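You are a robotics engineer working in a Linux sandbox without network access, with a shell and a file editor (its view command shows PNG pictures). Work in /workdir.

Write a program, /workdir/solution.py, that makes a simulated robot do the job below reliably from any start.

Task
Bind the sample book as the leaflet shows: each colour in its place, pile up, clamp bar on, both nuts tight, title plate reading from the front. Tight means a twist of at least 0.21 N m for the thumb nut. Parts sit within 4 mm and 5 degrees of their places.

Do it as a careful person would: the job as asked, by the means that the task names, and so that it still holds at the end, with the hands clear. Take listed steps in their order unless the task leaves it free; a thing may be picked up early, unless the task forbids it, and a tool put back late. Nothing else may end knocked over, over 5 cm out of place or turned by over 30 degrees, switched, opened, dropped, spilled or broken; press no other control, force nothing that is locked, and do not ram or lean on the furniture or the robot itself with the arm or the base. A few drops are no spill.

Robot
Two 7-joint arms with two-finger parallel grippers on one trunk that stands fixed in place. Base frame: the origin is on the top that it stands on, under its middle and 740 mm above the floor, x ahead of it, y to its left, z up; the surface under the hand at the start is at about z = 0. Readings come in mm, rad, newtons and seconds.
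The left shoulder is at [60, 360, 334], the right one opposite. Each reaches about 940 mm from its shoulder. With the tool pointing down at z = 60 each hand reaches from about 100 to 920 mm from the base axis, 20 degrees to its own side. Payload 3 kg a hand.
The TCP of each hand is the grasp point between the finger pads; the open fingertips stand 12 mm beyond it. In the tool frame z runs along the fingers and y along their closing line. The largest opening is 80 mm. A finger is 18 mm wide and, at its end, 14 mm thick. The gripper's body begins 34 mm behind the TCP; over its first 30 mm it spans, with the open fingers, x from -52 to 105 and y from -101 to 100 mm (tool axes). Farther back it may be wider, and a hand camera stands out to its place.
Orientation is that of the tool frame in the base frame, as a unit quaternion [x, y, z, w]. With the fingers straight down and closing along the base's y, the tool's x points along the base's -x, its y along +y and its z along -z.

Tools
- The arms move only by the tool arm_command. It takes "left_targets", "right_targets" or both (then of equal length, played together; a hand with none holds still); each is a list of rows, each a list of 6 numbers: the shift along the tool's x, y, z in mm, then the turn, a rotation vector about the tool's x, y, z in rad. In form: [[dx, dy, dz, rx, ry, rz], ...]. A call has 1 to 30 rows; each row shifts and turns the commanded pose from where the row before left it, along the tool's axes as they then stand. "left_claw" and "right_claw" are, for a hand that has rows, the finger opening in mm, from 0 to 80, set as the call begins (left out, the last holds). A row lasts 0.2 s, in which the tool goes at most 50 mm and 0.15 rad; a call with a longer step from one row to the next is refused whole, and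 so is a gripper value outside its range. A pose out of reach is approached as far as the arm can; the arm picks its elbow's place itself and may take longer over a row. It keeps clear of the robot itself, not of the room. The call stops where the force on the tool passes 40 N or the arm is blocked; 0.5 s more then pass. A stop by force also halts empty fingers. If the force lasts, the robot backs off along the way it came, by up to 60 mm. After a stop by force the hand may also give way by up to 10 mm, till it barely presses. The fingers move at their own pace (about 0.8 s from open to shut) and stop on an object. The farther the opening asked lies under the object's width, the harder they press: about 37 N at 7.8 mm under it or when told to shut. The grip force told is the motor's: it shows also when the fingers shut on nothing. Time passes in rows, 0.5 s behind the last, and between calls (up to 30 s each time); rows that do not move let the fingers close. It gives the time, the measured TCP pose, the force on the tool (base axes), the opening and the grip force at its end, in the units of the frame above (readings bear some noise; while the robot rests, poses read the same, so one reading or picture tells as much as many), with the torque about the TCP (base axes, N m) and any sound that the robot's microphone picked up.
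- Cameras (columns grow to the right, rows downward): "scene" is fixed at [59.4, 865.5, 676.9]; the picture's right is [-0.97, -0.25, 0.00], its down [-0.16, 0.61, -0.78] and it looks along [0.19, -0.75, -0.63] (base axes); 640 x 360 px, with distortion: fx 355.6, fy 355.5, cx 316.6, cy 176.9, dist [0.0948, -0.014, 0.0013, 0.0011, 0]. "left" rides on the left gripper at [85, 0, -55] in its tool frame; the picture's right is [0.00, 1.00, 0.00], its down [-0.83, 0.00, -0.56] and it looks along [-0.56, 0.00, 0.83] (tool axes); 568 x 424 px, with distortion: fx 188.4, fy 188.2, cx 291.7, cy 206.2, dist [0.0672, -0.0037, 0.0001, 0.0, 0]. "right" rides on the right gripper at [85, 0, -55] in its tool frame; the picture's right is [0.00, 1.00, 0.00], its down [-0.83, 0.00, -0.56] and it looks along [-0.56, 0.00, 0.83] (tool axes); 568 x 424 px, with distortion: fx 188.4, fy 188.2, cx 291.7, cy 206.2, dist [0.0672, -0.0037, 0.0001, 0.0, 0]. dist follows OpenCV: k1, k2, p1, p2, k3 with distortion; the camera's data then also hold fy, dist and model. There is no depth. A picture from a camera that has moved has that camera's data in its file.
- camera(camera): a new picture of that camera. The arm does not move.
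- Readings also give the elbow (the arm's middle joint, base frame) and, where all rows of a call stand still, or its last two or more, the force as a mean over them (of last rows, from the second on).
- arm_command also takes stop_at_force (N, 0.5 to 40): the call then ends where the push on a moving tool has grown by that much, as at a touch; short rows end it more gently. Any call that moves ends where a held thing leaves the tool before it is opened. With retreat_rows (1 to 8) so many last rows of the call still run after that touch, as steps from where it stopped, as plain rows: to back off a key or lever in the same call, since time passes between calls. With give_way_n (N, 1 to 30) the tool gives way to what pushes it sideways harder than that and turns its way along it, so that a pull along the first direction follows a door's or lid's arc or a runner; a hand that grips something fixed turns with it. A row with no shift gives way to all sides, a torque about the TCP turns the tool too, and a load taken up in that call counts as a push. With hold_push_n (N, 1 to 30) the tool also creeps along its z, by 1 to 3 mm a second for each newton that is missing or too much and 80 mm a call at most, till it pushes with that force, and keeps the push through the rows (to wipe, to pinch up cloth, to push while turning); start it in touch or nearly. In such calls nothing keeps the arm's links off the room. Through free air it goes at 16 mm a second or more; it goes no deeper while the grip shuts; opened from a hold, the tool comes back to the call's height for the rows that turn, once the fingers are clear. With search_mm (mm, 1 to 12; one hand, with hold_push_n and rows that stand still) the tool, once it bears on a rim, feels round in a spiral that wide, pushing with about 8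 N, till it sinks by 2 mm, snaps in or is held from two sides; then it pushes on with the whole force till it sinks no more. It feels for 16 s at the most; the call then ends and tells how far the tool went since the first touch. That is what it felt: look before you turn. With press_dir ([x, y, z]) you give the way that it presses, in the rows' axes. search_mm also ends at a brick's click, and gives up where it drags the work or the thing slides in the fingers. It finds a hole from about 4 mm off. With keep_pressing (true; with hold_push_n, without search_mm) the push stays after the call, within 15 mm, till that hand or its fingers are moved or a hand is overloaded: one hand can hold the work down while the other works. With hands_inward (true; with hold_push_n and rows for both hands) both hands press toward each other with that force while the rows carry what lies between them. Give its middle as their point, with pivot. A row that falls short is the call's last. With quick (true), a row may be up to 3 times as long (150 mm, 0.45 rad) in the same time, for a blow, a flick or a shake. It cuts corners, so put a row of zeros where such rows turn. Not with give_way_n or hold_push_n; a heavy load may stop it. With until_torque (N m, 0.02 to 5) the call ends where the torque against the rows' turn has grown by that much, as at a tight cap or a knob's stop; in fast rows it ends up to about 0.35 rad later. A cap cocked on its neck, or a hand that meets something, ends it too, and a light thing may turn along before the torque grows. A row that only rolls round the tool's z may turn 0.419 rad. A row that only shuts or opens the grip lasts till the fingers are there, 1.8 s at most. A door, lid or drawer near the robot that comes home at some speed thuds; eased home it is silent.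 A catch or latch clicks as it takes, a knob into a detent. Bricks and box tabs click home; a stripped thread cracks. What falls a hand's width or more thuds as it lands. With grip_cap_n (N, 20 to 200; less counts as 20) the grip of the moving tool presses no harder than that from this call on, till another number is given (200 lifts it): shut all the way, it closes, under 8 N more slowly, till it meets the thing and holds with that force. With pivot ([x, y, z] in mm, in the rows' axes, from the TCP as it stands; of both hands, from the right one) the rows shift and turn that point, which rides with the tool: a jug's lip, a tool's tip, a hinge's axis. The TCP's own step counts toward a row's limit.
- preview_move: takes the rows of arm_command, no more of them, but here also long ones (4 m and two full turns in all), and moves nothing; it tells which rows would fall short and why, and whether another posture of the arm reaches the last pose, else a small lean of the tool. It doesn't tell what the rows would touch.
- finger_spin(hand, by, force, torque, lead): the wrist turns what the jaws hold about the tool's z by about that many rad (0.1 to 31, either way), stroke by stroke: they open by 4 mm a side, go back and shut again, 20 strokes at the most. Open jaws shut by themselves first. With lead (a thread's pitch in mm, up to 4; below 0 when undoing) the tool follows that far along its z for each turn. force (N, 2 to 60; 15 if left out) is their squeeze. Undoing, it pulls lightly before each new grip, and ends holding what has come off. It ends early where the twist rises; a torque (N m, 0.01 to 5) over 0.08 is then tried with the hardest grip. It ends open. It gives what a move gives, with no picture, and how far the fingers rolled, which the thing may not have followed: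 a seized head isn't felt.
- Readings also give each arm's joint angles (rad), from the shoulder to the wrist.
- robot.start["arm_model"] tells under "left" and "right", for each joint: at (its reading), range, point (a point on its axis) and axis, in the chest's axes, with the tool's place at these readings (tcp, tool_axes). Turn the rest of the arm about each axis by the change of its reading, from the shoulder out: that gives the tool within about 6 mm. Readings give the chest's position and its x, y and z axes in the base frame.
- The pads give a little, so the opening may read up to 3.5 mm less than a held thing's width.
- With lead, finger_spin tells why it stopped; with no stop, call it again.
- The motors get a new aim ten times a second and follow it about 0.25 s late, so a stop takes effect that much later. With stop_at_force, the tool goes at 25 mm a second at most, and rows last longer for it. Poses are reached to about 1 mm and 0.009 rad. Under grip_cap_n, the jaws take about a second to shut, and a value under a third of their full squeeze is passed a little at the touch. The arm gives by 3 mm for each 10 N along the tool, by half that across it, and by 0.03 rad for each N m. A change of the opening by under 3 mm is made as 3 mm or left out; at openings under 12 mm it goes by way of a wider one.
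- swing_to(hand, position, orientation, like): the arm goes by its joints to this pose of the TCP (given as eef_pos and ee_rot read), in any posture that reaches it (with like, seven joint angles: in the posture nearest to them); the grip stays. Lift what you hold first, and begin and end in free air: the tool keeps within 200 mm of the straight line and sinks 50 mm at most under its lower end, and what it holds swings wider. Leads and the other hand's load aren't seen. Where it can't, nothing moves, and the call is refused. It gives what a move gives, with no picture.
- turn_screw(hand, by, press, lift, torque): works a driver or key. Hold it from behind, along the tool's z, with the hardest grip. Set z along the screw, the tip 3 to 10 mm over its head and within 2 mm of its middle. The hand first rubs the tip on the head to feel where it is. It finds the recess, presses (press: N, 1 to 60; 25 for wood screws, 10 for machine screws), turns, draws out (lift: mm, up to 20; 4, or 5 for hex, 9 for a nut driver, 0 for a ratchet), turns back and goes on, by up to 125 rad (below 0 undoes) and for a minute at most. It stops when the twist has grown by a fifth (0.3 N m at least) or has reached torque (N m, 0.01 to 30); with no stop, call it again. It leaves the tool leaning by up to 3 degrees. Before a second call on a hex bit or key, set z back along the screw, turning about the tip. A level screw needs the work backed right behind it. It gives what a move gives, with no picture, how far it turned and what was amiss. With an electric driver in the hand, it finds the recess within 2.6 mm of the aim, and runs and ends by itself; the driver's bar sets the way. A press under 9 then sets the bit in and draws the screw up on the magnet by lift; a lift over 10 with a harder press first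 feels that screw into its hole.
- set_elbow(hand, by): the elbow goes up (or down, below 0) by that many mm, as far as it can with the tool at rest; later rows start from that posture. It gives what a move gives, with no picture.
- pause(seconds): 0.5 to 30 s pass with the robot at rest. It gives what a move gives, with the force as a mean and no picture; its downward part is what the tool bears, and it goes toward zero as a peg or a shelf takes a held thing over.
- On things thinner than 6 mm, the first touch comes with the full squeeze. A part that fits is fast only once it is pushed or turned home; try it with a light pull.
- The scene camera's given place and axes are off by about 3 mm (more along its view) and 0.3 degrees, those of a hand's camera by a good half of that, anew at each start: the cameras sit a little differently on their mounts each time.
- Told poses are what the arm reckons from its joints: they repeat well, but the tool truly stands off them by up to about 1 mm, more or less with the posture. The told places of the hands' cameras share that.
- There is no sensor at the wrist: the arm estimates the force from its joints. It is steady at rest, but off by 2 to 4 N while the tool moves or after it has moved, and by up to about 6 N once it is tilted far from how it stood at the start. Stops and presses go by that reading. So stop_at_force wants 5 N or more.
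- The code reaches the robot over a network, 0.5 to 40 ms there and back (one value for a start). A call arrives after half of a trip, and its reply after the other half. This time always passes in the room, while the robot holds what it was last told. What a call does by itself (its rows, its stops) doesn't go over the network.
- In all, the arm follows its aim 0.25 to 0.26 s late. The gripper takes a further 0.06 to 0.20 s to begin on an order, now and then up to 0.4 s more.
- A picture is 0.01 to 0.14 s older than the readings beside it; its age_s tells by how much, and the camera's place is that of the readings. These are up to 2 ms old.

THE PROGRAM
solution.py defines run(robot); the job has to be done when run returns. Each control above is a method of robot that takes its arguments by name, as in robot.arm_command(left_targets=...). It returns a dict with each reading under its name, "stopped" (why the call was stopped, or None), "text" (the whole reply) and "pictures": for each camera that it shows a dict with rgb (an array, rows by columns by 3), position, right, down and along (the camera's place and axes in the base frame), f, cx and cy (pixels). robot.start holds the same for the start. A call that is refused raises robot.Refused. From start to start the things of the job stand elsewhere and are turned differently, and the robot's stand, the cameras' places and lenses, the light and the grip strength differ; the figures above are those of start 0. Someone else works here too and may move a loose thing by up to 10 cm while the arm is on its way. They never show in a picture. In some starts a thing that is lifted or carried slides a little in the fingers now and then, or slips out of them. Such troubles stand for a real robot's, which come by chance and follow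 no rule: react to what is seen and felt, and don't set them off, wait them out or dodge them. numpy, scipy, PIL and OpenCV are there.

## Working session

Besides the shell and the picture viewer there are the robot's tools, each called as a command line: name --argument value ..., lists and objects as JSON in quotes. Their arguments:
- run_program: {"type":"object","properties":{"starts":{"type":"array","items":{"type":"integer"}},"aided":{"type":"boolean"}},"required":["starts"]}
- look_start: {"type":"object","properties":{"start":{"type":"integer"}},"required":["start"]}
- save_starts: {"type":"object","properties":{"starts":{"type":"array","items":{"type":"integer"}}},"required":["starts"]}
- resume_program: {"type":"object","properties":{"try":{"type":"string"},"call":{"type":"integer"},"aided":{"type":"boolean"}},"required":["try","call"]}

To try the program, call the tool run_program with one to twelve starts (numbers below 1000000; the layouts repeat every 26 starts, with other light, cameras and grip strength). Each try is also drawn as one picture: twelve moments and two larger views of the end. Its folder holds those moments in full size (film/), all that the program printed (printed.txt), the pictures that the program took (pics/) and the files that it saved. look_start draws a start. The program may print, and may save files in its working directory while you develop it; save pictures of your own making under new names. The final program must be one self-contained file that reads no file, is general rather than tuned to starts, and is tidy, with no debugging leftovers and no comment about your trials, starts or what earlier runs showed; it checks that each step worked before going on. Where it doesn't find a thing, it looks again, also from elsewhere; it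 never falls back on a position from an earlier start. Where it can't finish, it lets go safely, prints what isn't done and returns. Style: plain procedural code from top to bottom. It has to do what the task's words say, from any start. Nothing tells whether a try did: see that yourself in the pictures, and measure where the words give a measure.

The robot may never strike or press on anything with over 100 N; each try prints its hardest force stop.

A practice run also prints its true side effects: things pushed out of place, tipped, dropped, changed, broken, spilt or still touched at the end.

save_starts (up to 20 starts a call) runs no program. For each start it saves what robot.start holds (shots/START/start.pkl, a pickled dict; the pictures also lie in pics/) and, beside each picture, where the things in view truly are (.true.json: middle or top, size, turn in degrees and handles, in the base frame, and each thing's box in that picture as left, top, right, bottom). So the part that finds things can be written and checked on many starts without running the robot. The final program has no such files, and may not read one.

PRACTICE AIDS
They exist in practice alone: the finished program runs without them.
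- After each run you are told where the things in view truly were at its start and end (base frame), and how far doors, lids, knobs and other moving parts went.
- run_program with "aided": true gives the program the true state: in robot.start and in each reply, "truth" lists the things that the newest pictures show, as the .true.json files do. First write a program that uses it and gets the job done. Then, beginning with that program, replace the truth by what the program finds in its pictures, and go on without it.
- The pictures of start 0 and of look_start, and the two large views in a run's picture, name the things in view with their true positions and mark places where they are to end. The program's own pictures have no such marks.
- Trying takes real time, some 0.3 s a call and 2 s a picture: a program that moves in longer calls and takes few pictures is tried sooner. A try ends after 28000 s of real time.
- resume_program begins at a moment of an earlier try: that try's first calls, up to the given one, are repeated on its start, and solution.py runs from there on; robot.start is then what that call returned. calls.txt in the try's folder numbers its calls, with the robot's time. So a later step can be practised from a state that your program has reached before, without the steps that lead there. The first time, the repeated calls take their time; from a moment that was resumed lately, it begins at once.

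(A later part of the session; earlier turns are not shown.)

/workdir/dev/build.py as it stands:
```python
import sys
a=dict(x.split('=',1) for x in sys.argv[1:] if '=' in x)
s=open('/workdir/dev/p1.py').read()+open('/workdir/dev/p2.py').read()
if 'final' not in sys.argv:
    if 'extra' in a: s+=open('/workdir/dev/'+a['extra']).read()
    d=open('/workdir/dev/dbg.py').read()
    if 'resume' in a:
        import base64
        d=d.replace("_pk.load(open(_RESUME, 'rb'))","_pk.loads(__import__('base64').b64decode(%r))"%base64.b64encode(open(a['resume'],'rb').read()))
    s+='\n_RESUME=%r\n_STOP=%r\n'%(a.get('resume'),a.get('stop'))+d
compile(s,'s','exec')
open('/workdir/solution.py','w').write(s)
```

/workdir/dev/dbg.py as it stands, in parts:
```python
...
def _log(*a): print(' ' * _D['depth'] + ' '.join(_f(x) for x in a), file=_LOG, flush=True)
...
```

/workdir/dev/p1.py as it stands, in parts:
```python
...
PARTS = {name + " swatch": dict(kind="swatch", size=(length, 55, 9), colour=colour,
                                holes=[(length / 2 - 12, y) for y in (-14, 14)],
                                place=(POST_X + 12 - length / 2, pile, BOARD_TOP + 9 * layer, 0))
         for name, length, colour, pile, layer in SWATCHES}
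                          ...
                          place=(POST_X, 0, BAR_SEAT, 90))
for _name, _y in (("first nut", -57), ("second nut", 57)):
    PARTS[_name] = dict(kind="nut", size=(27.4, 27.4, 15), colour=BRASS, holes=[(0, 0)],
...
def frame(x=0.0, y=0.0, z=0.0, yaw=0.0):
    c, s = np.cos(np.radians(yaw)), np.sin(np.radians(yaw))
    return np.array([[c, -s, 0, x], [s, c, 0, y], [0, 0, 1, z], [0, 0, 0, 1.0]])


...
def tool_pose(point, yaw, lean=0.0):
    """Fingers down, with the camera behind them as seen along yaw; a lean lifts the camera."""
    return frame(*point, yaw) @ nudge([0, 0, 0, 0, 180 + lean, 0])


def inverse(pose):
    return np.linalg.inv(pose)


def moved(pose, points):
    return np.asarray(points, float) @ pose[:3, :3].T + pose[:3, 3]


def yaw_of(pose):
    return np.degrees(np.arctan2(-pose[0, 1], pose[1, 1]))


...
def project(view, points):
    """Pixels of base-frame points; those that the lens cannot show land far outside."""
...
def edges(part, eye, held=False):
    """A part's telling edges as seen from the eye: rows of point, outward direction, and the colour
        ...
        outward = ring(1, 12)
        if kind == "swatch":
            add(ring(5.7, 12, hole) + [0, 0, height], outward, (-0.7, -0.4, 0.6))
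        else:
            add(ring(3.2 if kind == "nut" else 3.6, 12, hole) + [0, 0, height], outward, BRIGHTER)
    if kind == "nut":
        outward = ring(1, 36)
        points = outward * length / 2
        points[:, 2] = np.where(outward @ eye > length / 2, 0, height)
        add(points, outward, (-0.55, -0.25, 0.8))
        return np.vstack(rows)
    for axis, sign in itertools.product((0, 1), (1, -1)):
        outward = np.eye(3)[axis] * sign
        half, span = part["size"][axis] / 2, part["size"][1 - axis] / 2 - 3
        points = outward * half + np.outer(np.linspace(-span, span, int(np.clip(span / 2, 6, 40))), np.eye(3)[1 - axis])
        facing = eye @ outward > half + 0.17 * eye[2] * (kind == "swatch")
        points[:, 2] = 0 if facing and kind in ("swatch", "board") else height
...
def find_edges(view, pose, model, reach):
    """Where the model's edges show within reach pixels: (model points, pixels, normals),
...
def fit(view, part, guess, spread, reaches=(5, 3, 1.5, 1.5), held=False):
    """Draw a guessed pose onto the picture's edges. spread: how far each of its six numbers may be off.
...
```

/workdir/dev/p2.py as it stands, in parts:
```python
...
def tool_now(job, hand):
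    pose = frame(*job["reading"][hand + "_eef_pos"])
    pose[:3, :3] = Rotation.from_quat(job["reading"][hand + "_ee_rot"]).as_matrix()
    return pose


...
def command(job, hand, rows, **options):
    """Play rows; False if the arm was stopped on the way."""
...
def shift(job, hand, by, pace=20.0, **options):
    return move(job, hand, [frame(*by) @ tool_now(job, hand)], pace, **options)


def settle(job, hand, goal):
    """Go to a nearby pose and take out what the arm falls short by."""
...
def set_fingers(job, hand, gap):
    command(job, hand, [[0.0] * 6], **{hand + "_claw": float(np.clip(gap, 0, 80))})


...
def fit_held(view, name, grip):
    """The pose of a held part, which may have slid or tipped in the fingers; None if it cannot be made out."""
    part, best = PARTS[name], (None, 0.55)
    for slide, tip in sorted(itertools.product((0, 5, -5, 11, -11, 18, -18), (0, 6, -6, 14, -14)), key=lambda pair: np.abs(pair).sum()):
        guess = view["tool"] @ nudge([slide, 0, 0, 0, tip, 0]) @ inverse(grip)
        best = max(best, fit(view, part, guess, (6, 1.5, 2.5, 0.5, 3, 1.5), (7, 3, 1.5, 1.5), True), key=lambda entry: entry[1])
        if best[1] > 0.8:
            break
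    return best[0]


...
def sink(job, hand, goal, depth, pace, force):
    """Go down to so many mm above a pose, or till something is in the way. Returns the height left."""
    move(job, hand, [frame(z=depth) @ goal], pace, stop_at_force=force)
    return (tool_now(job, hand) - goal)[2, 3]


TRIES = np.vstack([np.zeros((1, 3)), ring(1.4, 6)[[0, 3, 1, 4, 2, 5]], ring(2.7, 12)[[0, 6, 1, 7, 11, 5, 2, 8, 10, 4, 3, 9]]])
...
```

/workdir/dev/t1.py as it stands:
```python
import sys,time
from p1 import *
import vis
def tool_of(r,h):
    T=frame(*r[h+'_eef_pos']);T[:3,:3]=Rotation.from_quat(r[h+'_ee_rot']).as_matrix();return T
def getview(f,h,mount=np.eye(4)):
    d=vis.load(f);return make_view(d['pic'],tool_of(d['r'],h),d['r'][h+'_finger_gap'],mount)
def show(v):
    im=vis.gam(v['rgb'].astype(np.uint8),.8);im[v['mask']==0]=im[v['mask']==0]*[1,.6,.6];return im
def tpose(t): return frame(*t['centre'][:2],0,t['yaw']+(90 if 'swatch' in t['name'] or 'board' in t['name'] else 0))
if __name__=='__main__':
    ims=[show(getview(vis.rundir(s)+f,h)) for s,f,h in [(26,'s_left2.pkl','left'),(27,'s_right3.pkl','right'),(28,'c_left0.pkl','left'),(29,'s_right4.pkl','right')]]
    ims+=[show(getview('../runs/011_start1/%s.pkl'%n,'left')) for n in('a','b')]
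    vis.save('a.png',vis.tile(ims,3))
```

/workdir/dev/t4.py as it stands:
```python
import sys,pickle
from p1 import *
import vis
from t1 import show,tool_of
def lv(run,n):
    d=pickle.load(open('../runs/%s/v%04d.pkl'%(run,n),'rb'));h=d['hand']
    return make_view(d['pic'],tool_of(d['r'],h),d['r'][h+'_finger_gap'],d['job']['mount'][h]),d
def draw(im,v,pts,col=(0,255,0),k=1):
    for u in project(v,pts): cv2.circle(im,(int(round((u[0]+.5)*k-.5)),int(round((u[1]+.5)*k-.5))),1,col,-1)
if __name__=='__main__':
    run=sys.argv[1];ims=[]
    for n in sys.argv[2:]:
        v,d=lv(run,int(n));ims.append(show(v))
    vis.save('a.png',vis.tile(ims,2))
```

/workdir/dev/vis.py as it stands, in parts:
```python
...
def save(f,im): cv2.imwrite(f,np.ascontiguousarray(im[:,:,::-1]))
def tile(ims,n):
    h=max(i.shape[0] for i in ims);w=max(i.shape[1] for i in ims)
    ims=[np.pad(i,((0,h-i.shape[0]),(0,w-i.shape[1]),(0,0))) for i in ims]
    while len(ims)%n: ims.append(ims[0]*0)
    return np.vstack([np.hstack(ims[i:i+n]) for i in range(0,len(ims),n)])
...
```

```bash
cd /workdir/dev; ls ../runs/018_start0 | grep ^v | head -3; cat > t7.py <<'E'
from t4 import *
ims=[]
for run,n,gz in [('017_start0',844,14.9),('018_start0',847,14.6),('017_start0',835,84.5),('017_start0',859,14.9)]:
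    v,d=lv(run,n);part=PARTS['first nut']
    g=v['tool']@inverse(tool_pose((0,0,gz),0))
    p,q=fit(v,part,g,(3,1.5,.5,.5,.5,.1),(5,3,1.5,1.5),True)
    print(np.round((inverse(g)@p)[:3,3],2),q)
    k=6;im=cv2.resize(show(v),None,fx=k,fy=k,interpolation=cv2.INTER_CUBIC)
    m=edges(part,moved(inverse(p),v['pose'][:3,3]),True)
    draw(im,v,moved(p,m[:,:3]),k=k)
    f=find_edges(v,p,m,3)[0]
    for u in f[1]: cv2.circle(im,(int((u[0]+.5)*k),int((u[1]+.5)*k)),1,(255,0,0),-1)
    c=(project(v,moved(p,[[0,0,8]]))[0]*k).astype(int)
    ims.append(im[c[1]-220:c[1]+220,c[0]-250:c[0]+250])
vis.save('a.png',vis.tile(ims,2))
E
python3 t7.py
```

```text
v0835.pkl
v0847.pkl
v0851.pkl
[-2.57  0.04 -0.23] 0.5769230769230769
[-1.35  0.44 -0.19] 0.5555555555555556
[-1.88 -0.57 -0.17] 0.6071428571428571
[-2.73  0.32 -0.39] 0.5925925925925926
```

View /workdir/dev/a.png

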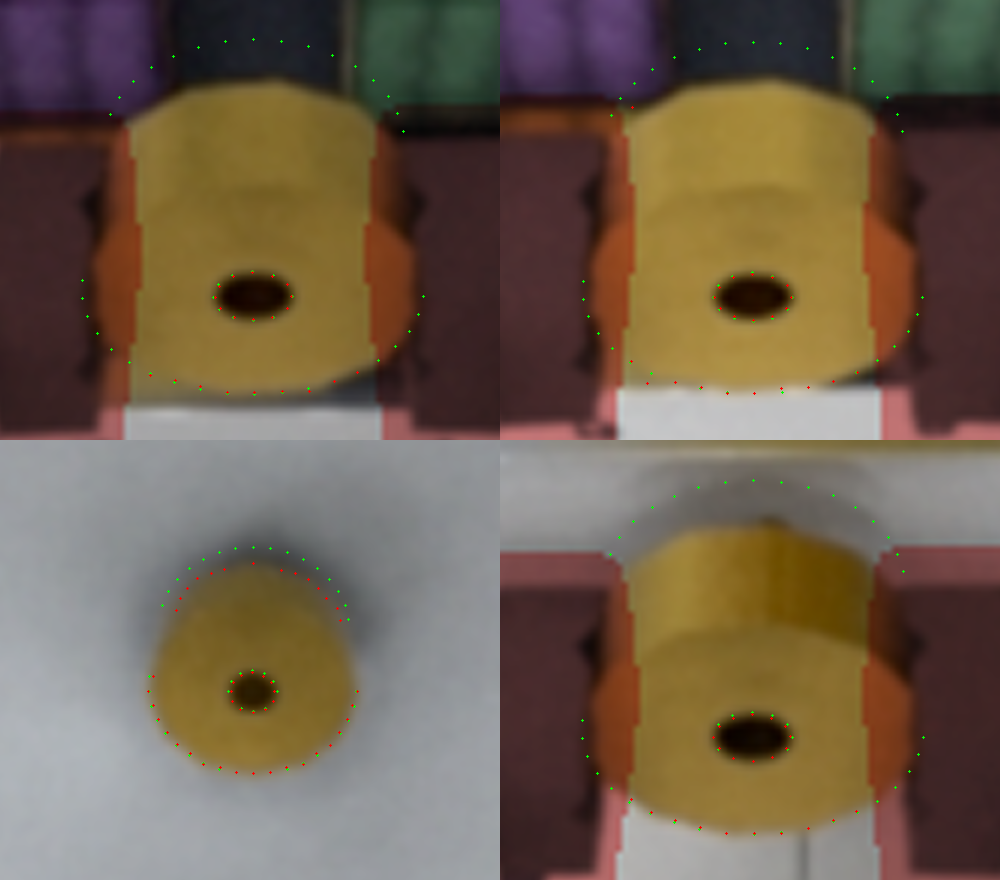

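```bash
cd /workdir/dev; python3 - <<'E'
s=open('p1.py').read()
s=s.replace("points[:, 2] = np.where(outward @ eye > length / 2, 0, height)","points[:, 2] = np.where(outward @ eye > length / 2, 5, height)          # the head stands on a collar")
open('p1.py','w').write(s)
E
python3 t7.py; python3 - <<'E'
from t4 import *
for run,n in [('017_start0',844),('018_start0',847),('017_start0',835),('017_start0',859)]:
    v,d=lv(run,n);print([(t['centre'],t['size'],t['foot_top_z']) for t in d['truth'] if 'nut' in t['name']],v['tool'][:3,3],round(yaw_of(v['tool'])))
E
```

```text
[-2.4   0.11 -0.39] 0.9615384615384616
[-1.91  0.44  0.09] 0.9230769230769231
[-1.53 -0.63 -0.4 ] 0.85
[-2.11  0.28 -0.71] 1.0
[([304.0, 232.0, 8.0], [28.0, 28.0, 15.0], [0.0, 15.0]), ([317.0, -14.0, 105.0], [28.0, 28.0, 15.0], [98.0, 113.0])] [318.9 -14.2 113.5] 0
[([304.0, 232.0, 8.0], [28.0, 28.0, 15.0], [0.0, 15.0]), ([319.0, -14.0, 107.0], [28.0, 28.0, 15.0], [99.0, 114.0])] [320.3 -14.2 114.2] 0
[([304.0, 232.0, 8.0], [28.0, 28.0, 15.0], [0.0, 15.0]), ([225.0, -293.0, 8.0], [28.0, 28.0, 15.0], [0.0, 15.0])] [ 224.1 -293.8   83.9] -150
[([304.0, 232.0, 8.0], [28.0, 28.0, 15.0], [0.0, 15.0]), ([429.0, -72.0, 79.0], [28.0, 28.0, 15.0], [72.0, 87.0])] [431.3 -71.6  87.5] 0
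```

View /workdir/dev/a.png

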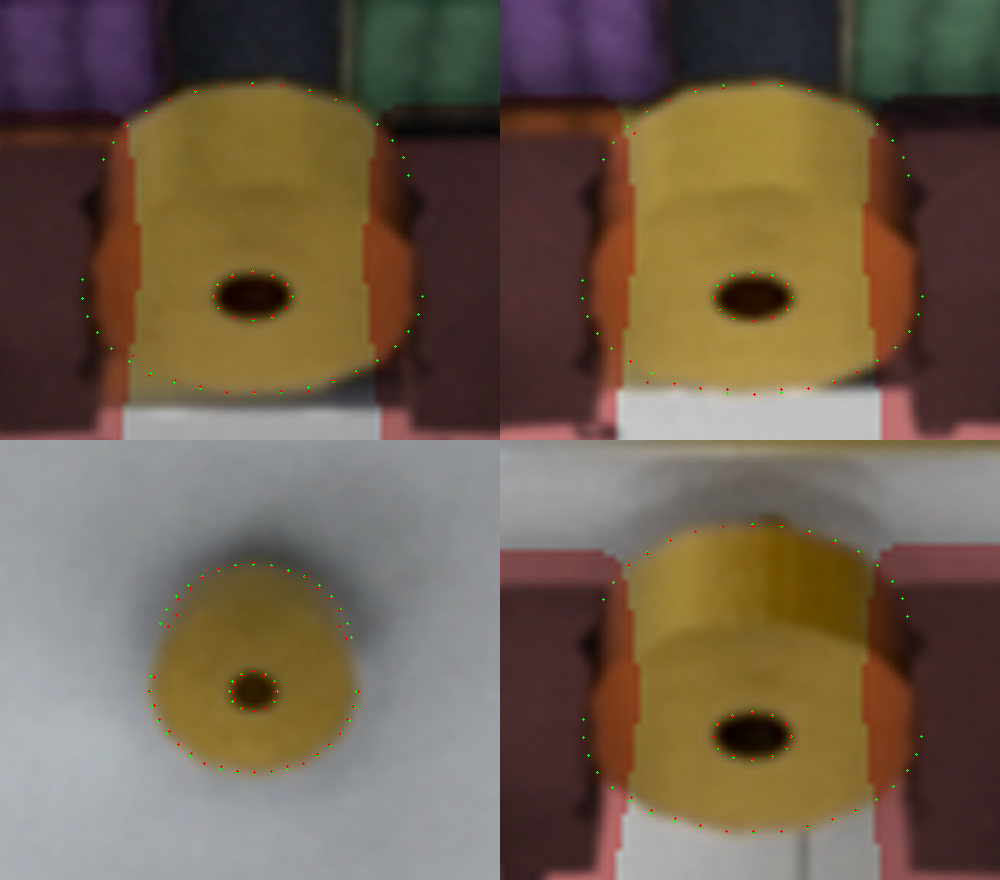

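```bash
cd /workdir/dev; python3 - <<'E'
s=open('p2.py').read()
s=s.replace('''    part, best = PARTS[name], (None, 0.55)
''','''    part, best = PARTS[name], (None, 0.55)
    spread = (6, 1.5, 0.7, 0.5, 1, 0.5) if part["kind"] == "nut" else (6, 1.5, 2.5, 0.5, 3, 1.5)
''').replace("guess, (6, 1.5, 2.5, 0.5, 3, 1.5), (7","guess, spread, (7")
open('p2.py','w').write(s)
E
cat > x1.py <<'E'

def nuts(job, hand):
    return [(t['name'], t['centre'], t['yaw'], t['tilt']) for t in job['robot'].camera(camera=hand)['truth'] if 'nut' in t['name'] and t['centre'][2] > 40 or 'board' in t['name']]

def screw_on(job, hand, name, grip, seat):
    goal = seat @ grip
    for x, y, _ in TRIES:
        aim = frame(x, y) @ goal
        settle(job, hand, frame(z=19) @ aim)
        h = sink(job, hand, aim, 0, 1.5, 6)
        if h < 10: break
        shift(job, hand, (0, 0, 19 - h), 5)
    _log(str(nuts(job, hand)))
    nut = tool_now(job, hand) @ inverse(grip)
    set_fingers(job, hand, 36)
    settle(job, hand, tool_pose(moved(nut, [0, 0, 16]), yaw_of(goal)))
    _log(str(nuts(job, hand)))
    for k in range(5):
        r = job['reading'] = job['robot'].finger_spin(hand=hand, by=12, force=15, torque=0.3, lead=1.0)
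        _log(r['text'], str(nuts(job, hand)))
    raise SystemExit
E
cd ..; python3 dev/build.py resume=runs/016_start0/state_first_nut.pkl extra=x1.py
```

```text
(no output)
```

resume_program --try "016_start0" --call 831 --aided true

```text
start 0: the program ran to its end; ended at 1116 s after 43 calls; force stops 0; side effects: none; picture: runs/019_start0/film.png
truly, at the start (base frame, mm): grey swatch middle [432.0, -229.0, 5.0], turned 3.0 degrees; brown swatch middle [429.0, 148.0, 5.0], turned -90.0 degrees; red swatch middle [396.0, 499.0, 5.0], turned -98.0 degrees; blue swatch middle [340.0, -309.0, 5.0], turned -175.0 degrees; beige swatch middle [554.0, -339.0, 5.0], turned -152.0 degrees; orange swatch middle [467.0, 328.0, 5.0], turned -89.0 degrees; black swatch middle [440.0, 241.0, 5.0], turned -71.0 degrees; yellow swatch middle [221.0, -203.0, 5.0], turned -34.0 degrees; clamp bar middle [348.0, 398.0, 5.0], turned -6.0 degrees; title plate middle [365.0, -505.0, 7.0], turned 125.0 degrees; thumb nut middle [304.0, 232.0, 8.0], turned 94.0 degrees; thumb nut middle [225.0, -293.0, 8.0], turned 59.0 degrees; leaflet middle [629.0, -15.0, 133.0], turned -90.0 degrees; sample board middle [340.0, -15.0, 39.0], turned -90.0 degrees
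truly, at the end (base frame, mm): grey swatch middle [335.0, 21.0, 15.0], turned -94.0 degrees; brown swatch middle [328.0, -64.0, 16.0], turned -94.0 degrees; red swatch middle [346.0, 22.0, 24.0], turned -94.0 degrees; blue swatch middle [339.0, -64.0, 24.0], turned -94.0 degrees; beige swatch middle [357.0, 20.0, 33.0], turned -94.0 degrees; orange swatch middle [350.0, -65.0, 33.0], turned -94.0 degrees; green swatch middle [367.0, 20.0, 42.0], turned -94.0 degrees; purple swatch middle [361.0, -66.0, 42.0], turned -94.0 degrees; black swatch middle [378.0, 19.0, 51.0], turned -94.0 degrees; yellow swatch middle [372.0, -67.0, 51.0], turned -94.0 degrees; clamp bar middle [398.0, -26.0, 61.0], turned -94.0 degrees; title plate middle [365.0, -505.0, 7.0], turned 125.0 degrees; thumb nut middle [304.0, 232.0, 8.0], turned 94.0 degrees; thumb nut middle [394.0, -83.0, 75.0], turned -77.0 degrees; sample board middle [311.0, -19.0, 39.0], turned -94.0 degrees; leaflet middle [629.0, -15.0, 133.0], turned -90.0 degrees
```

```bash
cd /workdir; grep -v "pic \|^right_\|^chest\|elbow\|joint\|ee_rot\|!!finger\|clock\|wrist_f" runs/019_start0/log.txt | cut -c1-420
```

```text
>fit_part first nut #832
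 >take first nut #832
  reach_for first nut -> (left,[0.0 0.0 15.0 y-150.0 t-0.0],47.40)
 take -> (left,[0.5 -0.0 15.2 y-150.0 t-0.1])
 >put_in left first nut [0.5 -0.0 15.2 y-150.0 t-0.1] #842
  fit first nut ([320.3 -13.8 97.8 y149.3 t0.0],1.00) from [321.6 -14.2 97.8 y149.3 t0.1]
  fit sample board ([341.7 -14.1 0.2 y-0.2 t0.0],1.00) from [341.8 -13.9 0.0 y-0.1 t0.0] truth (341.00,-15.00,39.00) -90.00 0
  line_up left first nut [0.5 -0.0 15.2 y-150.0 t-0.1] -> ([0.9 -0.2 15.2 y0.0 t0.0],[429.5 -71.3 65.2 y-0.2 t0.0])
  >screw_on left first nut [0.9 -0.2 15.2 y0.0 t0.0] [429.5 -71.3 65.2 y-0.2 t0.0] #846
   sink left [430.4 -71.5 80.4 y-0.2 t-0.0] 0 1.50 6 -> 13.08
   sink left [431.8 -71.5 80.4 y-0.2 t-0.0] 0 1.50 6 -> 13.88
   sink left [429.0 -71.5 80.4 y-0.2 t-0.0] 0 1.50 6 -> 7.08
   [('thumb nut', [429.0, -72.0, 79.0], -157.0, 0), ('sample board', [341.0, -14.0, 39.0], -90.0, 0)]
   [('thumb nut', [429.0, -72.0, 79.0], -157.0, 0), ('sample board', [341.0, -14.0, 39.0], -90.0, 0)]
left_eef_pos: [427.8, -70.9, 84.5]
left_mean force: [-0.89, -0.7, 0.02]
left_ft_torque: [0.13, -0.14, 0.0]
left_finger_gap: 39.8
left_grip_force: 0.1
fingers rolled: 12.008
strokes: 5 [('thumb nut', [428.0, -71.0, 77.0], -125.0, 0), ('sample board', [340.0, -13.0, 39.0], -90.0, 0)]
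left_eef_pos: [426.9, -70.3, 79.8]
left_mean force: [0.1, -0.69, 1.49]
left_ft_torque: [0.04, 0.08, -0.09]
left_finger_gap: 40.8
left_grip_force: 0.1
fingers rolled: 12.008
strokes: 6 [('thumb nut', [427.0, -70.0, 75.0], -93.0, 0), ('sample board', [339.0, -12.0, 39.0], -90.0, 0)]
left_eef_pos: [427.0, -68.8, 95.0]
left_ft_torque: [-0.09, -0.01, 0.02]
left_finger_gap: 79.6
left_grip_force: 0.1
stopped: the force on the tool changed by as much as was asked; the commanded pose is now the measured one
fingers rolled: 5.934
strokes: 3 [('thumb nut', [394.0, -83.0, 75.0], -75.0, 0), ('sample board', [311.0, -19.0, 39.0], -94.0, 0)]
left_eef_pos: [426.8, -68.8, 94.8]
left_mean force: [-0.69, 1.06, 1.14]
left_ft_torque: [-0.08, -0.03, 0.01]
left_finger_gap: 0.0
left_grip_force: 28.6
fingers rolled: 0.0
strokes: 0
stopped: the jaws are shut, and hold nothing [('thumb nut', [394.0, -83.0, 75.0], -77.0, 0), ('sample board', [311.0, -19.0, 39.0], -94.0, 0)]
left_eef_pos: [426.8, -68.8, 94.8]
left_mean force: [-0.7, 1.05, 1.1]
left_ft_torque: [-0.09, -0.01, 0.02]
left_finger_gap: 0.0
left_grip_force: 28.8
fingers rolled: 0.0
strokes: 0
stopped: the jaws are shut, and hold nothing [('thumb nut', [394.0, -83.0, 75.0], -77.0, 0), ('sample board', [311.0, -19.0, 39.0], -94.0, 0)]
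cpu 1.73
```

```bash
cd /workdir; tail -22 runs/019_start0/calls.txt; grep "!!finger" runs/019_start0/log.txt | cut -c1-200; ls runs/019_start0; cd dev; python3 t4.py 019_start0 $(ls ../runs/019_start0 | grep "^v" | sed 's/v0*//;s/.pkl//' | sed -n '4,7p' | tr '\n' ' ')
```

```text
853 964.6 s arm_command
854 965.3 s arm_command
855 966.0 s arm_command
856 966.7 s arm_command
857 967.4 s arm_command
858 969.9 s arm_command
859 969.9 s camera
860 970.8 s arm_command
861 971.6 s arm_command
862 972.3 s arm_command
863 973.0 s arm_command
864 973.0 s camera
865 1015.3 s finger_spin
866 1015.3 s camera
867 1065.8 s finger_spin
868 1065.8 s camera
869 1109.1 s finger_spin
870 1109.1 s camera
871 1114.1 s finger_spin
872 1114.1 s camera
873 1116.2 s finger_spin
874 1116.2 s camera
   !!finger_spin #865 t1015 (427.80,-70.90,84.50) (249.00,-712.70,340.70)  strokes: 5
   !!finger_spin #867 t1066 (426.90,-70.30,79.80) (249.00,-712.70,340.70)  strokes: 6
   !!finger_spin #869 t1109 (427.00,-68.80,95.00) (249.00,-712.70,340.70) the force on the tool changed by as much as was asked; the commanded pose is now the measured one strokes: 3
   !!finger_spin #871 t1114 (426.80,-68.80,94.80) (249.00,-712.70,340.70) the jaws are shut, and hold nothing stopped: the jaws are shut, and hold nothing
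   !!finger_spin #873 t1116 (426.80,-68.80,94.80) (249.00,-712.70,340.70) the jaws are shut, and hold nothing stopped: the jaws are shut, and hold nothing
calls.txt
film
film.png
log.txt
pics
printed.txt
solution.py
state_first_nut.pkl
v0835.pkl
v0845.pkl
v0859.pkl
v0864.pkl
v0866.pkl
v0868.pkl
v0870.pkl
v0872.pkl
v0874.pkl
```

View /workdir/dev/a.png

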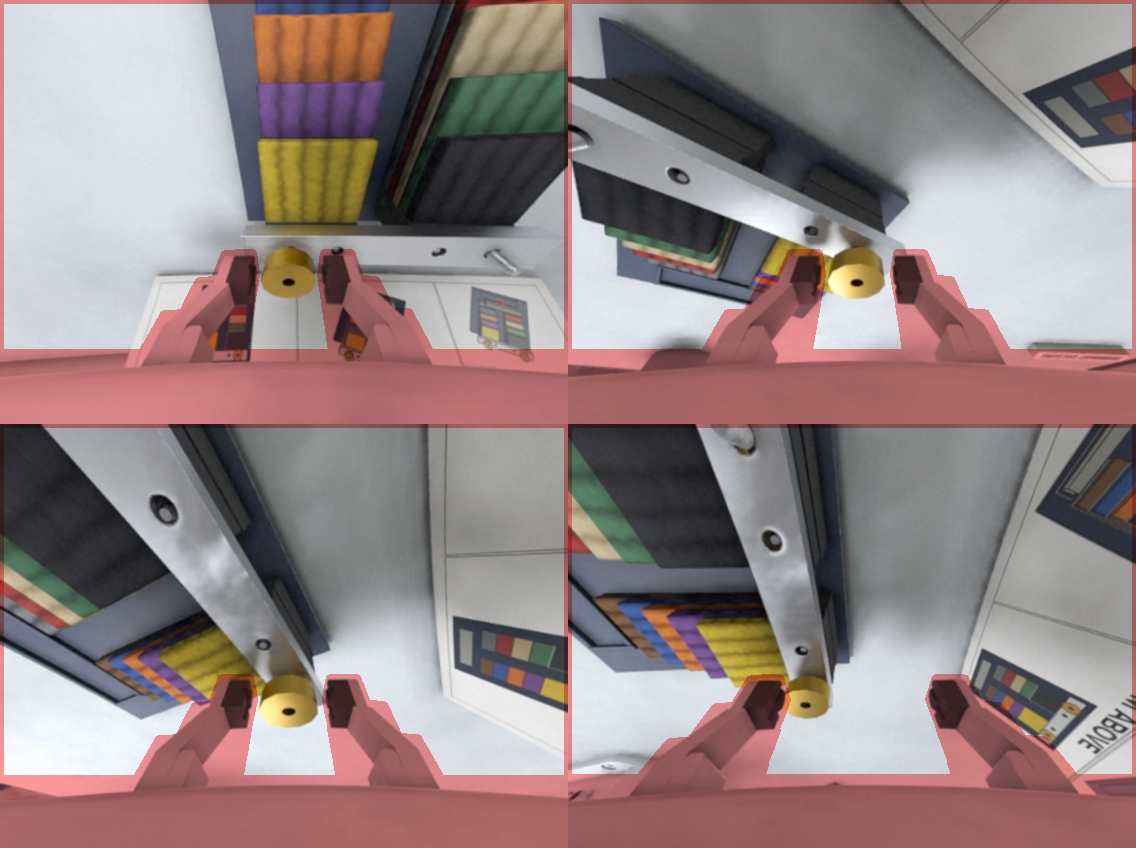

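```bash
cd /workdir/dev
cat > x2.py <<'E'

def nuts(job, hand):
    return [(t['centre'], t['yaw'], t['tilt']) for t in job['robot'].camera(camera=hand)['truth'] if 'nut' in t['name'] and t['centre'][2] > 40 or 'board' in t['name']]

def fit_part(job, name):
    hand = 'left'
    for k in range(9):
        shift(job, hand, (0, 0, 85 - tool_now(job, hand)[2, 3]))
        r = job['reading'] = job['robot'].finger_spin(hand=hand, by=6, force=15, torque=0.3, lead=1.0)
        _log(r['text'], str(nuts(job, hand)))
    raise SystemExit
E
cd ..; python3 dev/build.py resume=runs/019_start0/state_first_nut.pkl extra=x2.py
```

```text
(no output)
```

resume_program --try "019_start0" --call 864 --aided true

```text
start 0: the program ran to its end; ended at 1219 s after 28 calls; force stops 0; side effects: none; picture: runs/020_start0/film.png
truly, at the start (base frame, mm): grey swatch middle [432.0, -229.0, 5.0], turned 3.0 degrees; brown swatch middle [429.0, 148.0, 5.0], turned -90.0 degrees; red swatch middle [396.0, 499.0, 5.0], turned -98.0 degrees; blue swatch middle [340.0, -309.0, 5.0], turned -175.0 degrees; beige swatch middle [554.0, -339.0, 5.0], turned -152.0 degrees; orange swatch middle [467.0, 328.0, 5.0], turned -89.0 degrees; black swatch middle [440.0, 241.0, 5.0], turned -71.0 degrees; yellow swatch middle [221.0, -203.0, 5.0], turned -34.0 degrees; clamp bar middle [348.0, 398.0, 5.0], turned -6.0 degrees; title plate middle [365.0, -505.0, 7.0], turned 125.0 degrees; thumb nut middle [304.0, 232.0, 8.0], turned 94.0 degrees; thumb nut middle [225.0, -293.0, 8.0], turned 59.0 degrees; leaflet middle [629.0, -15.0, 133.0], turned -90.0 degrees; sample board middle [340.0, -15.0, 39.0], turned -90.0 degrees
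truly, at the end (base frame, mm): grey swatch middle [360.0, 31.0, 15.0], turned -91.0 degrees; brown swatch middle [358.0, -54.0, 16.0], turned -91.0 degrees; red swatch middle [371.0, 32.0, 24.0], turned -91.0 degrees; blue swatch middle [370.0, -55.0, 24.0], turned -91.0 degrees; beige swatch middle [382.0, 31.0, 33.0], turned -91.0 degrees; orange swatch middle [381.0, -55.0, 33.0], turned -91.0 degrees; green swatch middle [392.0, 31.0, 42.0], turned -91.0 degrees; purple swatch middle [391.0, -55.0, 42.0], turned -91.0 degrees; black swatch middle [403.0, 31.0, 51.0], turned -91.0 degrees; yellow swatch middle [402.0, -56.0, 51.0], turned -91.0 degrees; clamp bar middle [428.0, -12.0, 61.0], turned -91.0 degrees; title plate middle [365.0, -505.0, 7.0], turned 125.0 degrees; thumb nut middle [304.0, 232.0, 8.0], turned 94.0 degrees; thumb nut middle [426.0, -70.0, 73.0], turned 171.0 degrees; sample board middle [339.0, -11.0, 39.0], turned -91.0 degrees; leaflet middle [629.0, -15.0, 133.0], turned -90.0 degrees
```

```bash
cd /workdir; grep -v "pic \|^right_\|^chest\|elbow\|ee_rot\|!!finger\|wrist_f\|grip_f\|allow" runs/020_start0/log.txt | cut -c1-300 | tr '\n' ' ' | sed 's/clock/\n/g; s/left_//g'
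```

```text
>fit_part first nut #833  
: 993.8 eef_pos: [428.7, -70.8, 82.7] mean force: [-1.03, 0.32, 1.32] ft_torque: [0.01, -0.12, -0.13] finger_gap: 40.8 joint angles: [0.112, 0.625, 0.735, 2.112, -0.696, 0.661, -1.534] fingers rolled: 6.004 strokes: 3 [([429.0, -71.0, 78.0], -142.0, 0), ([341.0, -14.0, 39.0], -90.0, 0)]  
: 1023.1 eef_pos: [428.0, -71.3, 82.7] mean force: [-1.33, 0.39, 2.14] ft_torque: [0.08, -0.2, 0.04] finger_gap: 40.8 joint angles: [0.197, 0.583, 0.648, 2.122, -0.599, 0.621, -1.318] fingers rolled: 6.004 strokes: 4 [([428.0, -72.0, 77.0], -126.0, 0), ([340.0, -14.0, 39.0], -91.0, 0)]  
: 1052.6 eef_pos: [428.6, -70.7, 83.3] mean force: [-0.11, -0.06, -0.63] ft_torque: [0.06, 0.08, -0.11] finger_gap: 40.8 joint angles: [0.264, 0.552, 0.576, 2.135, -0.517, 0.586, -1.086] fingers rolled: 6.004 strokes: 4 [([428.0, -71.0, 76.0], -109.0, 0), ([340.0, -13.0, 39.0], -90.0, 0)]  
: 1082.1 eef_pos: [428.5, -70.3, 83.3] mean force: [-1.76, -0.43, 0.88] ft_torque: [0.16, -0.19, 0.05] finger_gap: 39.8 joint angles: [0.335, 0.525, 0.504, 2.147, -0.466, 0.56, -0.836] fingers rolled: 6.004 strokes: 4 [([428.0, -71.0, 75.0], -93.0, 0), ([340.0, -13.0, 39.0], -90.0, 0)]  
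: 1111.3 eef_pos: [427.9, -69.9, 83.3] mean force: [0.13, 1.76, 0.82] ft_torque: [-0.16, -0.01, -0.07] finger_gap: 40.6 joint angles: [0.393, 0.506, 0.447, 2.159, -0.41, 0.534, -0.597] fingers rolled: 6.004 strokes: 4 [([428.0, -69.0, 75.0], -77.0, 0), ([340.0, -12.0, 39.0], -90.0, 0)]  
: 1131.4 eef_pos: [428.2, -68.7, 83.5] mean force: [-1.57, -0.4, 1.5] ft_torque: [0.05, -0.02, -0.04] finger_gap: 40.6 joint angles: [-0.073, 0.74, 0.922, 2.11, -0.908, 0.73, -3.152] fingers rolled: 6.004 strokes: 3 [([427.0, -70.0, 74.0], -61.0, 0), ([340.0, -12.0, 39.0], -90.0, 0)]  
: 1157.3 eef_pos: [427.6, -69.1, 85.1] mean force: [-0.69, -0.12, 0.93] ft_torque: [0.01, -0.11, -0.1] finger_gap: 39.8 joint angles: [0.148, 0.588, 0.689, 2.135, -0.639, 0.621, -1.777] fingers rolled: 2.443 strokes: 3 stopped: the twist at the wrist rose to the torque asked for [([427.0, -70.0, 73.0], 174.0, 0), ([339.0, -12.0, 39.0], -91.0, 0)]  
: 1186.3 eef_pos: [427.5, -68.9, 85.5] mean force: [-0.09, 0.27, -0.87] ft_torque: [0.05, 0.04, -0.07] finger_gap: 41.9 joint angles: [0.307, 0.525, 0.532, 2.149, -0.461, 0.574, -0.976] fingers rolled: 3.107 strokes: 4 stopped: the twist at the wrist rose to the torque asked for [([427.0, -69.0, 73.0], 173.0, 0), ([339.0, -12.0, 39.0], -91.0, 0)]  
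: 1219.2 eef_pos: [426.6, -69.1, 85.7] mean force: [-0.22, 1.77, 1.14] ft_torque: [-0.13, 0.1, -0.09] finger_gap: 40.3 joint angles: [0.354, 0.511, 0.485, 2.15, -0.403, 0.565, -0.731] fingers rolled: 6.004 strokes: 4 [([426.0, -70.0, 73.0], 171.0, 0), ([339.0, -11.0, 39.0], -91.0, 0)] cpu 1.85 
```

```bash
cd /workdir/dev; grep -n "1131" ../runs/020_start0/calls.txt; cat > x2.py <<'E'

def nuts(job, hand):
    return [(t['centre'], t['yaw']) for t in job['robot'].camera(camera=hand)['truth'] if 'nut' in t['name'] and t['centre'][2] > 40 or 'board' in t['name']]
def st(job, hand, tag):
    r = job['reading']
    _log(tag, 'yaw %.1f' % yaw_of(tool_now(job, hand)), r[hand + '_ft_torque'], r[hand + '_wrist_force'], r[hand + '_finger_gap'], (r['stopped'] or '')[:60], str(nuts(job, hand)))

def fit_part(job, name):
    hand = 'left'
    _log([l for l in job['reading']['text'].split('\n') if 'allow' in l])
    command(job, hand, [[0, 0, 0, 0, 0, -0.3]] * 10); st(job, hand, 'back')
    _log([l for l in job['reading']['text'].split('\n') if 'allow' in l])
    set_fingers(job, hand, 0); st(job, hand, 'shut')
    for k in range(4):
        command(job, hand, [[0, 0, 0, 0, 0, 0.1]] * 4); st(job, hand, 'free')
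    for k in range(24):
        command(job, hand, [[0, 0, 0, 0, 0, 0.025]] * 2); st(job, hand, 'step')
    raise SystemExit
E
cd ..; python3 dev/build.py resume=runs/019_start0/state_first_nut.pkl extra=x2.py
```

```text
882:882 1131.4 s finger_spin
883:883 1131.4 s camera
```

resume_program --try "020_start0" --call 882 --aided true

```text
start 0: the program ran to its end; ended at 1164 s after 61 calls; force stops 0; side effects: wj nut is still touched; picture: runs/021_start0/film.png
truly, at the start (base frame, mm): grey swatch middle [432.0, -229.0, 5.0], turned 3.0 degrees; brown swatch middle [429.0, 148.0, 5.0], turned -90.0 degrees; red swatch middle [396.0, 499.0, 5.0], turned -98.0 degrees; blue swatch middle [340.0, -309.0, 5.0], turned -175.0 degrees; beige swatch middle [554.0, -339.0, 5.0], turned -152.0 degrees; orange swatch middle [467.0, 328.0, 5.0], turned -89.0 degrees; black swatch middle [440.0, 241.0, 5.0], turned -71.0 degrees; yellow swatch middle [221.0, -203.0, 5.0], turned -34.0 degrees; clamp bar middle [348.0, 398.0, 5.0], turned -6.0 degrees; title plate middle [365.0, -505.0, 7.0], turned 125.0 degrees; thumb nut middle [304.0, 232.0, 8.0], turned 94.0 degrees; thumb nut middle [225.0, -293.0, 8.0], turned 59.0 degrees; leaflet middle [629.0, -15.0, 133.0], turned -90.0 degrees; sample board middle [340.0, -15.0, 39.0], turned -90.0 degrees
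truly, at the end (base frame, mm): grey swatch middle [399.0, 49.0, 15.0], turned -111.0 degrees; brown swatch middle [368.0, -31.0, 16.0], turned -112.0 degrees; red swatch middle [410.0, 46.0, 24.0], turned -111.0 degrees; blue swatch middle [379.0, -35.0, 24.0], turned -112.0 degrees; beige swatch middle [419.0, 41.0, 33.0], turned -111.0 degrees; orange swatch middle [390.0, -39.0, 33.0], turned -111.0 degrees; green swatch middle [430.0, 38.0, 42.0], turned -112.0 degrees; purple swatch middle [399.0, -42.0, 42.0], turned -111.0 degrees; black swatch middle [440.0, 34.0, 51.0], turned -112.0 degrees; yellow swatch middle [409.0, -47.0, 51.0], turned -111.0 degrees; clamp bar middle [449.0, -15.0, 61.0], turned -112.0 degrees; title plate middle [365.0, -505.0, 7.0], turned 125.0 degrees; thumb nut middle [304.0, 232.0, 8.0], turned 94.0 degrees; thumb nut middle [427.0, -69.0, 73.0], turned 136.0 degrees; sample board middle [366.0, 17.0, 39.0], turned -111.0 degrees; leaflet middle [629.0, -15.0, 133.0], turned -90.0 degrees
```

```bash
cd /workdir; grep -v "pic " runs/021_start0/log.txt | cut -c1-200 | sed 's/\.00//g;s/\.0,/,/g'
```

```text
>fit_part first nut #833
 (left joints allow a turn about the tool's z of: [0.524, -6.283])
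 back yaw -91.3 (-0.01,-0.12,0.05) (-1.50,0,1.30) 40.60  [([427, -70, 74.0], -61.0), ([340, -12, 39.0], -90.0)]
 (left joints allow a turn about the tool's z of: [3.665, -3.491])
 shut yaw -91.5 (-0.03,-0.12,0.08) (-2.80,0.10,1.50) 26.30  [([427, -70, 74.0], -61.0), ([340, -12, 39.0], -90.0)]
 free yaw -114.4 (0.14,0.03,-0.09) (-1.60,-0.30,0.20) 25.20  [([427, -70, 73.0], -92.0), ([340, -12, 39.0], -90.0)]
 free yaw -137.3 (0.18,-0.12,-0.16) (0,-0.30,1.60) 25.20  [([427, -70, 73.0], -115.0), ([340, -12, 39.0], -90.0)]
 free yaw -160.2 (0.16,0.03,-0.05) (-0.50,-0.40,0.30) 25.20  [([427, -70, 73.0], -138.0), ([339, -12, 39.0], -90.0)]
 free yaw 176.9 (0.33,-0.18,0.07) (-1.90,-0.30,1.30) 25.20  [([427, -70, 73.0], -161.0), ([339, -12, 39.0], -90.0)]
 step yaw 174.2 (0.11,-0.16,0) (-2.20,0.60,0.80) 25.20  [([427, -70, 73.0], -163.0), ([339, -12, 39.0], -90.0)]
 step yaw 171.1 (-0.09,-0.10,0.12) (-1.60,0.60,0.90) 25.20  [([427, -70, 73.0], -167.0), ([339, -12, 39.0], -90.0)]
 step yaw 168.7 (-0.11,-0.12,0.06) (-2.40,0.30,1.80) 25.20  [([427, -70, 73.0], -169.0), ([339, -12, 39.0], -90.0)]
 step yaw 165.5 (0.01,-0.20,0.21) (-2.80,-0.10,1.90) 25.50  [([427, -70, 73.0], -172.0), ([339, -12, 39.0], -90.0)]
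 step yaw 162.7 (-0.04,0,0.09) (-1.10,-0.50,0.40) 25.20  [([427, -70, 73.0], -175.0), ([339, -12, 39.0], -90.0)]
 step yaw 160.2 (0.05,-0.05,0.17) (-1.80,-0.50,0.10) 25.20  [([427, -70, 73.0], -177.0), ([339, -12, 39.0], -90.0)]
 step yaw 157.3 (0.06,-0.13,0.11) (-1.70,-1.80,-1.60) 25.20  [([427, -70, 73.0], -180.0), ([339, -12, 39.0], -91.0)]
 step yaw 154.3 (-0.02,-0.26,0.25) (-2.40,-1.90,-1.40) 25.50  [([427, -69, 73.0], 177.0), ([339, -12, 39.0], -91.0)]
 step yaw 151.6 (0.28,-0.15,0.18) (-2.20,-1.50,-0.30) 25.50  [([427, -70, 73.0], 175.0), ([339, -12, 39.0], -91.0)]
 step yaw 148.7 (0.27,-0.26,0.21) (-4.50,-1.80,0.70) 25.50  [([427, -69, 74.0], 172.0), ([340, -11, 40.0], -91.0)]
 step yaw 146.0 (0.20,-0.06,0.42) (-3.10,-2.10,-0.10) 25.50  [([426, -70, 73.0], 170.0), ([340, -10, 39.0], -91.0)]
 step yaw 143.3 (0.30,-0.12,0.42) (-5,-3.50,0.10) 25.50  [([427, -70, 73.0], 167.0), ([340, -10, 39.0], -92.0)]
 step yaw 140.2 (0.12,-0.33,0.08) (-3.90,-1,-1) 25.50  [([427, -70, 73.0], 164.0), ([342, -8, 39.0], -93.0)]
 step yaw 137.5 (0.12,-0.07,0.31) (-3.50,-1.50,-0.80) 25.50  [([427, -69, 73.0], 162.0), ([343, -6, 39.0], -94.0)]
 step yaw 134.5 (0.08,-0.17,0.29) (-3.90,-0.90,0.10) 25.50  [([427, -69, 73.0], 159.0), ([345, -4, 39.0], -95.0)]
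 step yaw 131.7 (0.05,0.12,0.40) (-1.90,-1.60,-0.90) 25.50  [([427, -69, 73.0], 156.0), ([346, -2, 39.0], -97.0)]
 step yaw 128.9 (-0.03,0.03,0.41) (-2.10,-0.70,-1.40) 25.50  [([427, -69, 73.0], 154.0), ([348, 0, 39.0], -98.0)]
 step yaw 126.1 (0.15,-0.16,0.20) (-1.90,-1,-0.70) 25.50  [([427, -69, 73.0], 151.0), ([351, 2, 39.0], -100.0)]
 step yaw 123.2 (0.08,-0.18,0.37) (-3.90,-0.80,0.30) 25.50  [([427, -69, 73.0], 148.0), ([353, 5, 39.0], -102.0)]
 step yaw 120.1 (0.21,-0.05,0.47) (-3.30,-0.60,1.10) 25.50  [([426, -69, 73.0], 145.0), ([355, 8, 39.0], -104.0)]
 step yaw 117.3 (0.11,-0.11,0.30) (-3.30,-0.60,0) 25.50  [([427, -69, 73.0], 143.0), ([357, 10, 39.0], -106.0)]
 step yaw 114.7 (0.16,-0.07,0.44) (-3.20,-1.20,0.80) 25.70  [([427, -68, 73.0], 141.0), ([360, 12, 39.0], -107.0)]
 step yaw 111.6 (0.23,-0.24,0.42) (-4.40,-2.20,1.40) 25.70  [([427, -69, 73.0], 138.0), ([364, 15, 39.0], -110.0)]
 step yaw 109.0 (0.08,-0.03,0.27) (-4.10,-0.10,1) 25.70  [([427, -69, 73.0], 136.0), ([366, 17, 39.0], -111.0)]
cpu 2.07
```

```bash
cd /workdir/dev
cat > x2.py <<'E'

def nuts(job, hand):
    n, b = sorted([t for t in job['robot'].camera(camera=hand)['truth'] if 'nut' in t['name'] and t['centre'][2] > 40 or 'board' in t['name']], key=lambda t: t['name'])[::-1]
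    return (n['yaw'] - b['yaw']) % 360, b['yaw']
def st(job, hand, tag):
    r = job['reading']
    ts = [job['robot'].pause(seconds=0.5) for _ in range(6)]
    tz = [t[hand + '_ft_torque'][2] for t in ts]
    _log(tag, 'yaw %.1f z %.1f' % (yaw_of(tool_now(job, hand)), tool_now(job, hand)[2, 3]), r[hand + '_ft_torque'][2], str(tz), np.mean(tz), ts[-1][hand + '_mean force'], r[hand + '_finger_gap'], (r['stopped'] or '')[:60], str(nuts(job, hand)))

def fit_part(job, name):
    hand = 'left'
    command(job, hand, [[0, 0, 0, 0, 0, -0.3]] * 10); st(job, hand, 'back')
    set_fingers(job, hand, 0); st(job, hand, 'shut')
    for k in range(3):
        command(job, hand, [[0, 0, 0, 0, 0, 0.1]] * 4); st(job, hand, 'free')
    for k in range(24):
        command(job, hand, [[0, 0, 0, 0, 0, 0.03]] * 3, hold_push_n=15, keep_pressing=True); st(job, hand, 'step')
    raise SystemExit
E
cd ..; python3 dev/build.py resume=runs/019_start0/state_first_nut.pkl extra=x2.py
```

```text
(no output)
```

resume_program --try "020_start0" --call 882 --aided true

```text
start 0: the program ran to its end; ended at 1343 s after 233 calls; force stops 0; side effects: wj nut is still touched; picture: runs/022_start0/film.png
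truly, at the start (base frame, mm): grey swatch middle [432.0, -229.0, 5.0], turned 3.0 degrees; brown swatch middle [429.0, 148.0, 5.0], turned -90.0 degrees; red swatch middle [396.0, 499.0, 5.0], turned -98.0 degrees; blue swatch middle [340.0, -309.0, 5.0], turned -175.0 degrees; beige swatch middle [554.0, -339.0, 5.0], turned -152.0 degrees; orange swatch middle [467.0, 328.0, 5.0], turned -89.0 degrees; black swatch middle [440.0, 241.0, 5.0], turned -71.0 degrees; yellow swatch middle [221.0, -203.0, 5.0], turned -34.0 degrees; clamp bar middle [348.0, 398.0, 5.0], turned -6.0 degrees; title plate middle [365.0, -505.0, 7.0], turned 125.0 degrees; thumb nut middle [304.0, 232.0, 8.0], turned 94.0 degrees; thumb nut middle [225.0, -293.0, 8.0], turned 59.0 degrees; leaflet middle [629.0, -15.0, 133.0], turned -90.0 degrees; sample board middle [340.0, -15.0, 39.0], turned -90.0 degrees
truly, at the end (base frame, mm): grey swatch middle [362.0, 29.0, 15.0], turned -90.0 degrees; brown swatch middle [360.0, -56.0, 16.0], turned -91.0 degrees; red swatch middle [373.0, 31.0, 24.0], turned -90.0 degrees; blue swatch middle [372.0, -56.0, 24.0], turned -91.0 degrees; beige swatch middle [384.0, 29.0, 33.0], turned -90.0 degrees; orange swatch middle [383.0, -56.0, 33.0], turned -90.0 degrees; green swatch middle [393.0, 30.0, 42.0], turned -91.0 degrees; purple swatch middle [393.0, -56.0, 42.0], turned -90.0 degrees; black swatch middle [404.0, 29.0, 51.0], turned -91.0 degrees; yellow swatch middle [404.0, -57.0, 51.0], turned -90.0 degrees; clamp bar middle [430.0, -13.0, 61.0], turned -91.0 degrees; title plate middle [365.0, -505.0, 7.0], turned 125.0 degrees; thumb nut middle [304.0, 232.0, 8.0], turned 94.0 degrees; thumb nut middle [428.0, -70.0, 73.0], turned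 154.0 degrees; sample board middle [341.0, -12.0, 39.0], turned -91.0 degrees; leaflet middle [629.0, -15.0, 133.0], turned -90.0 degrees
```

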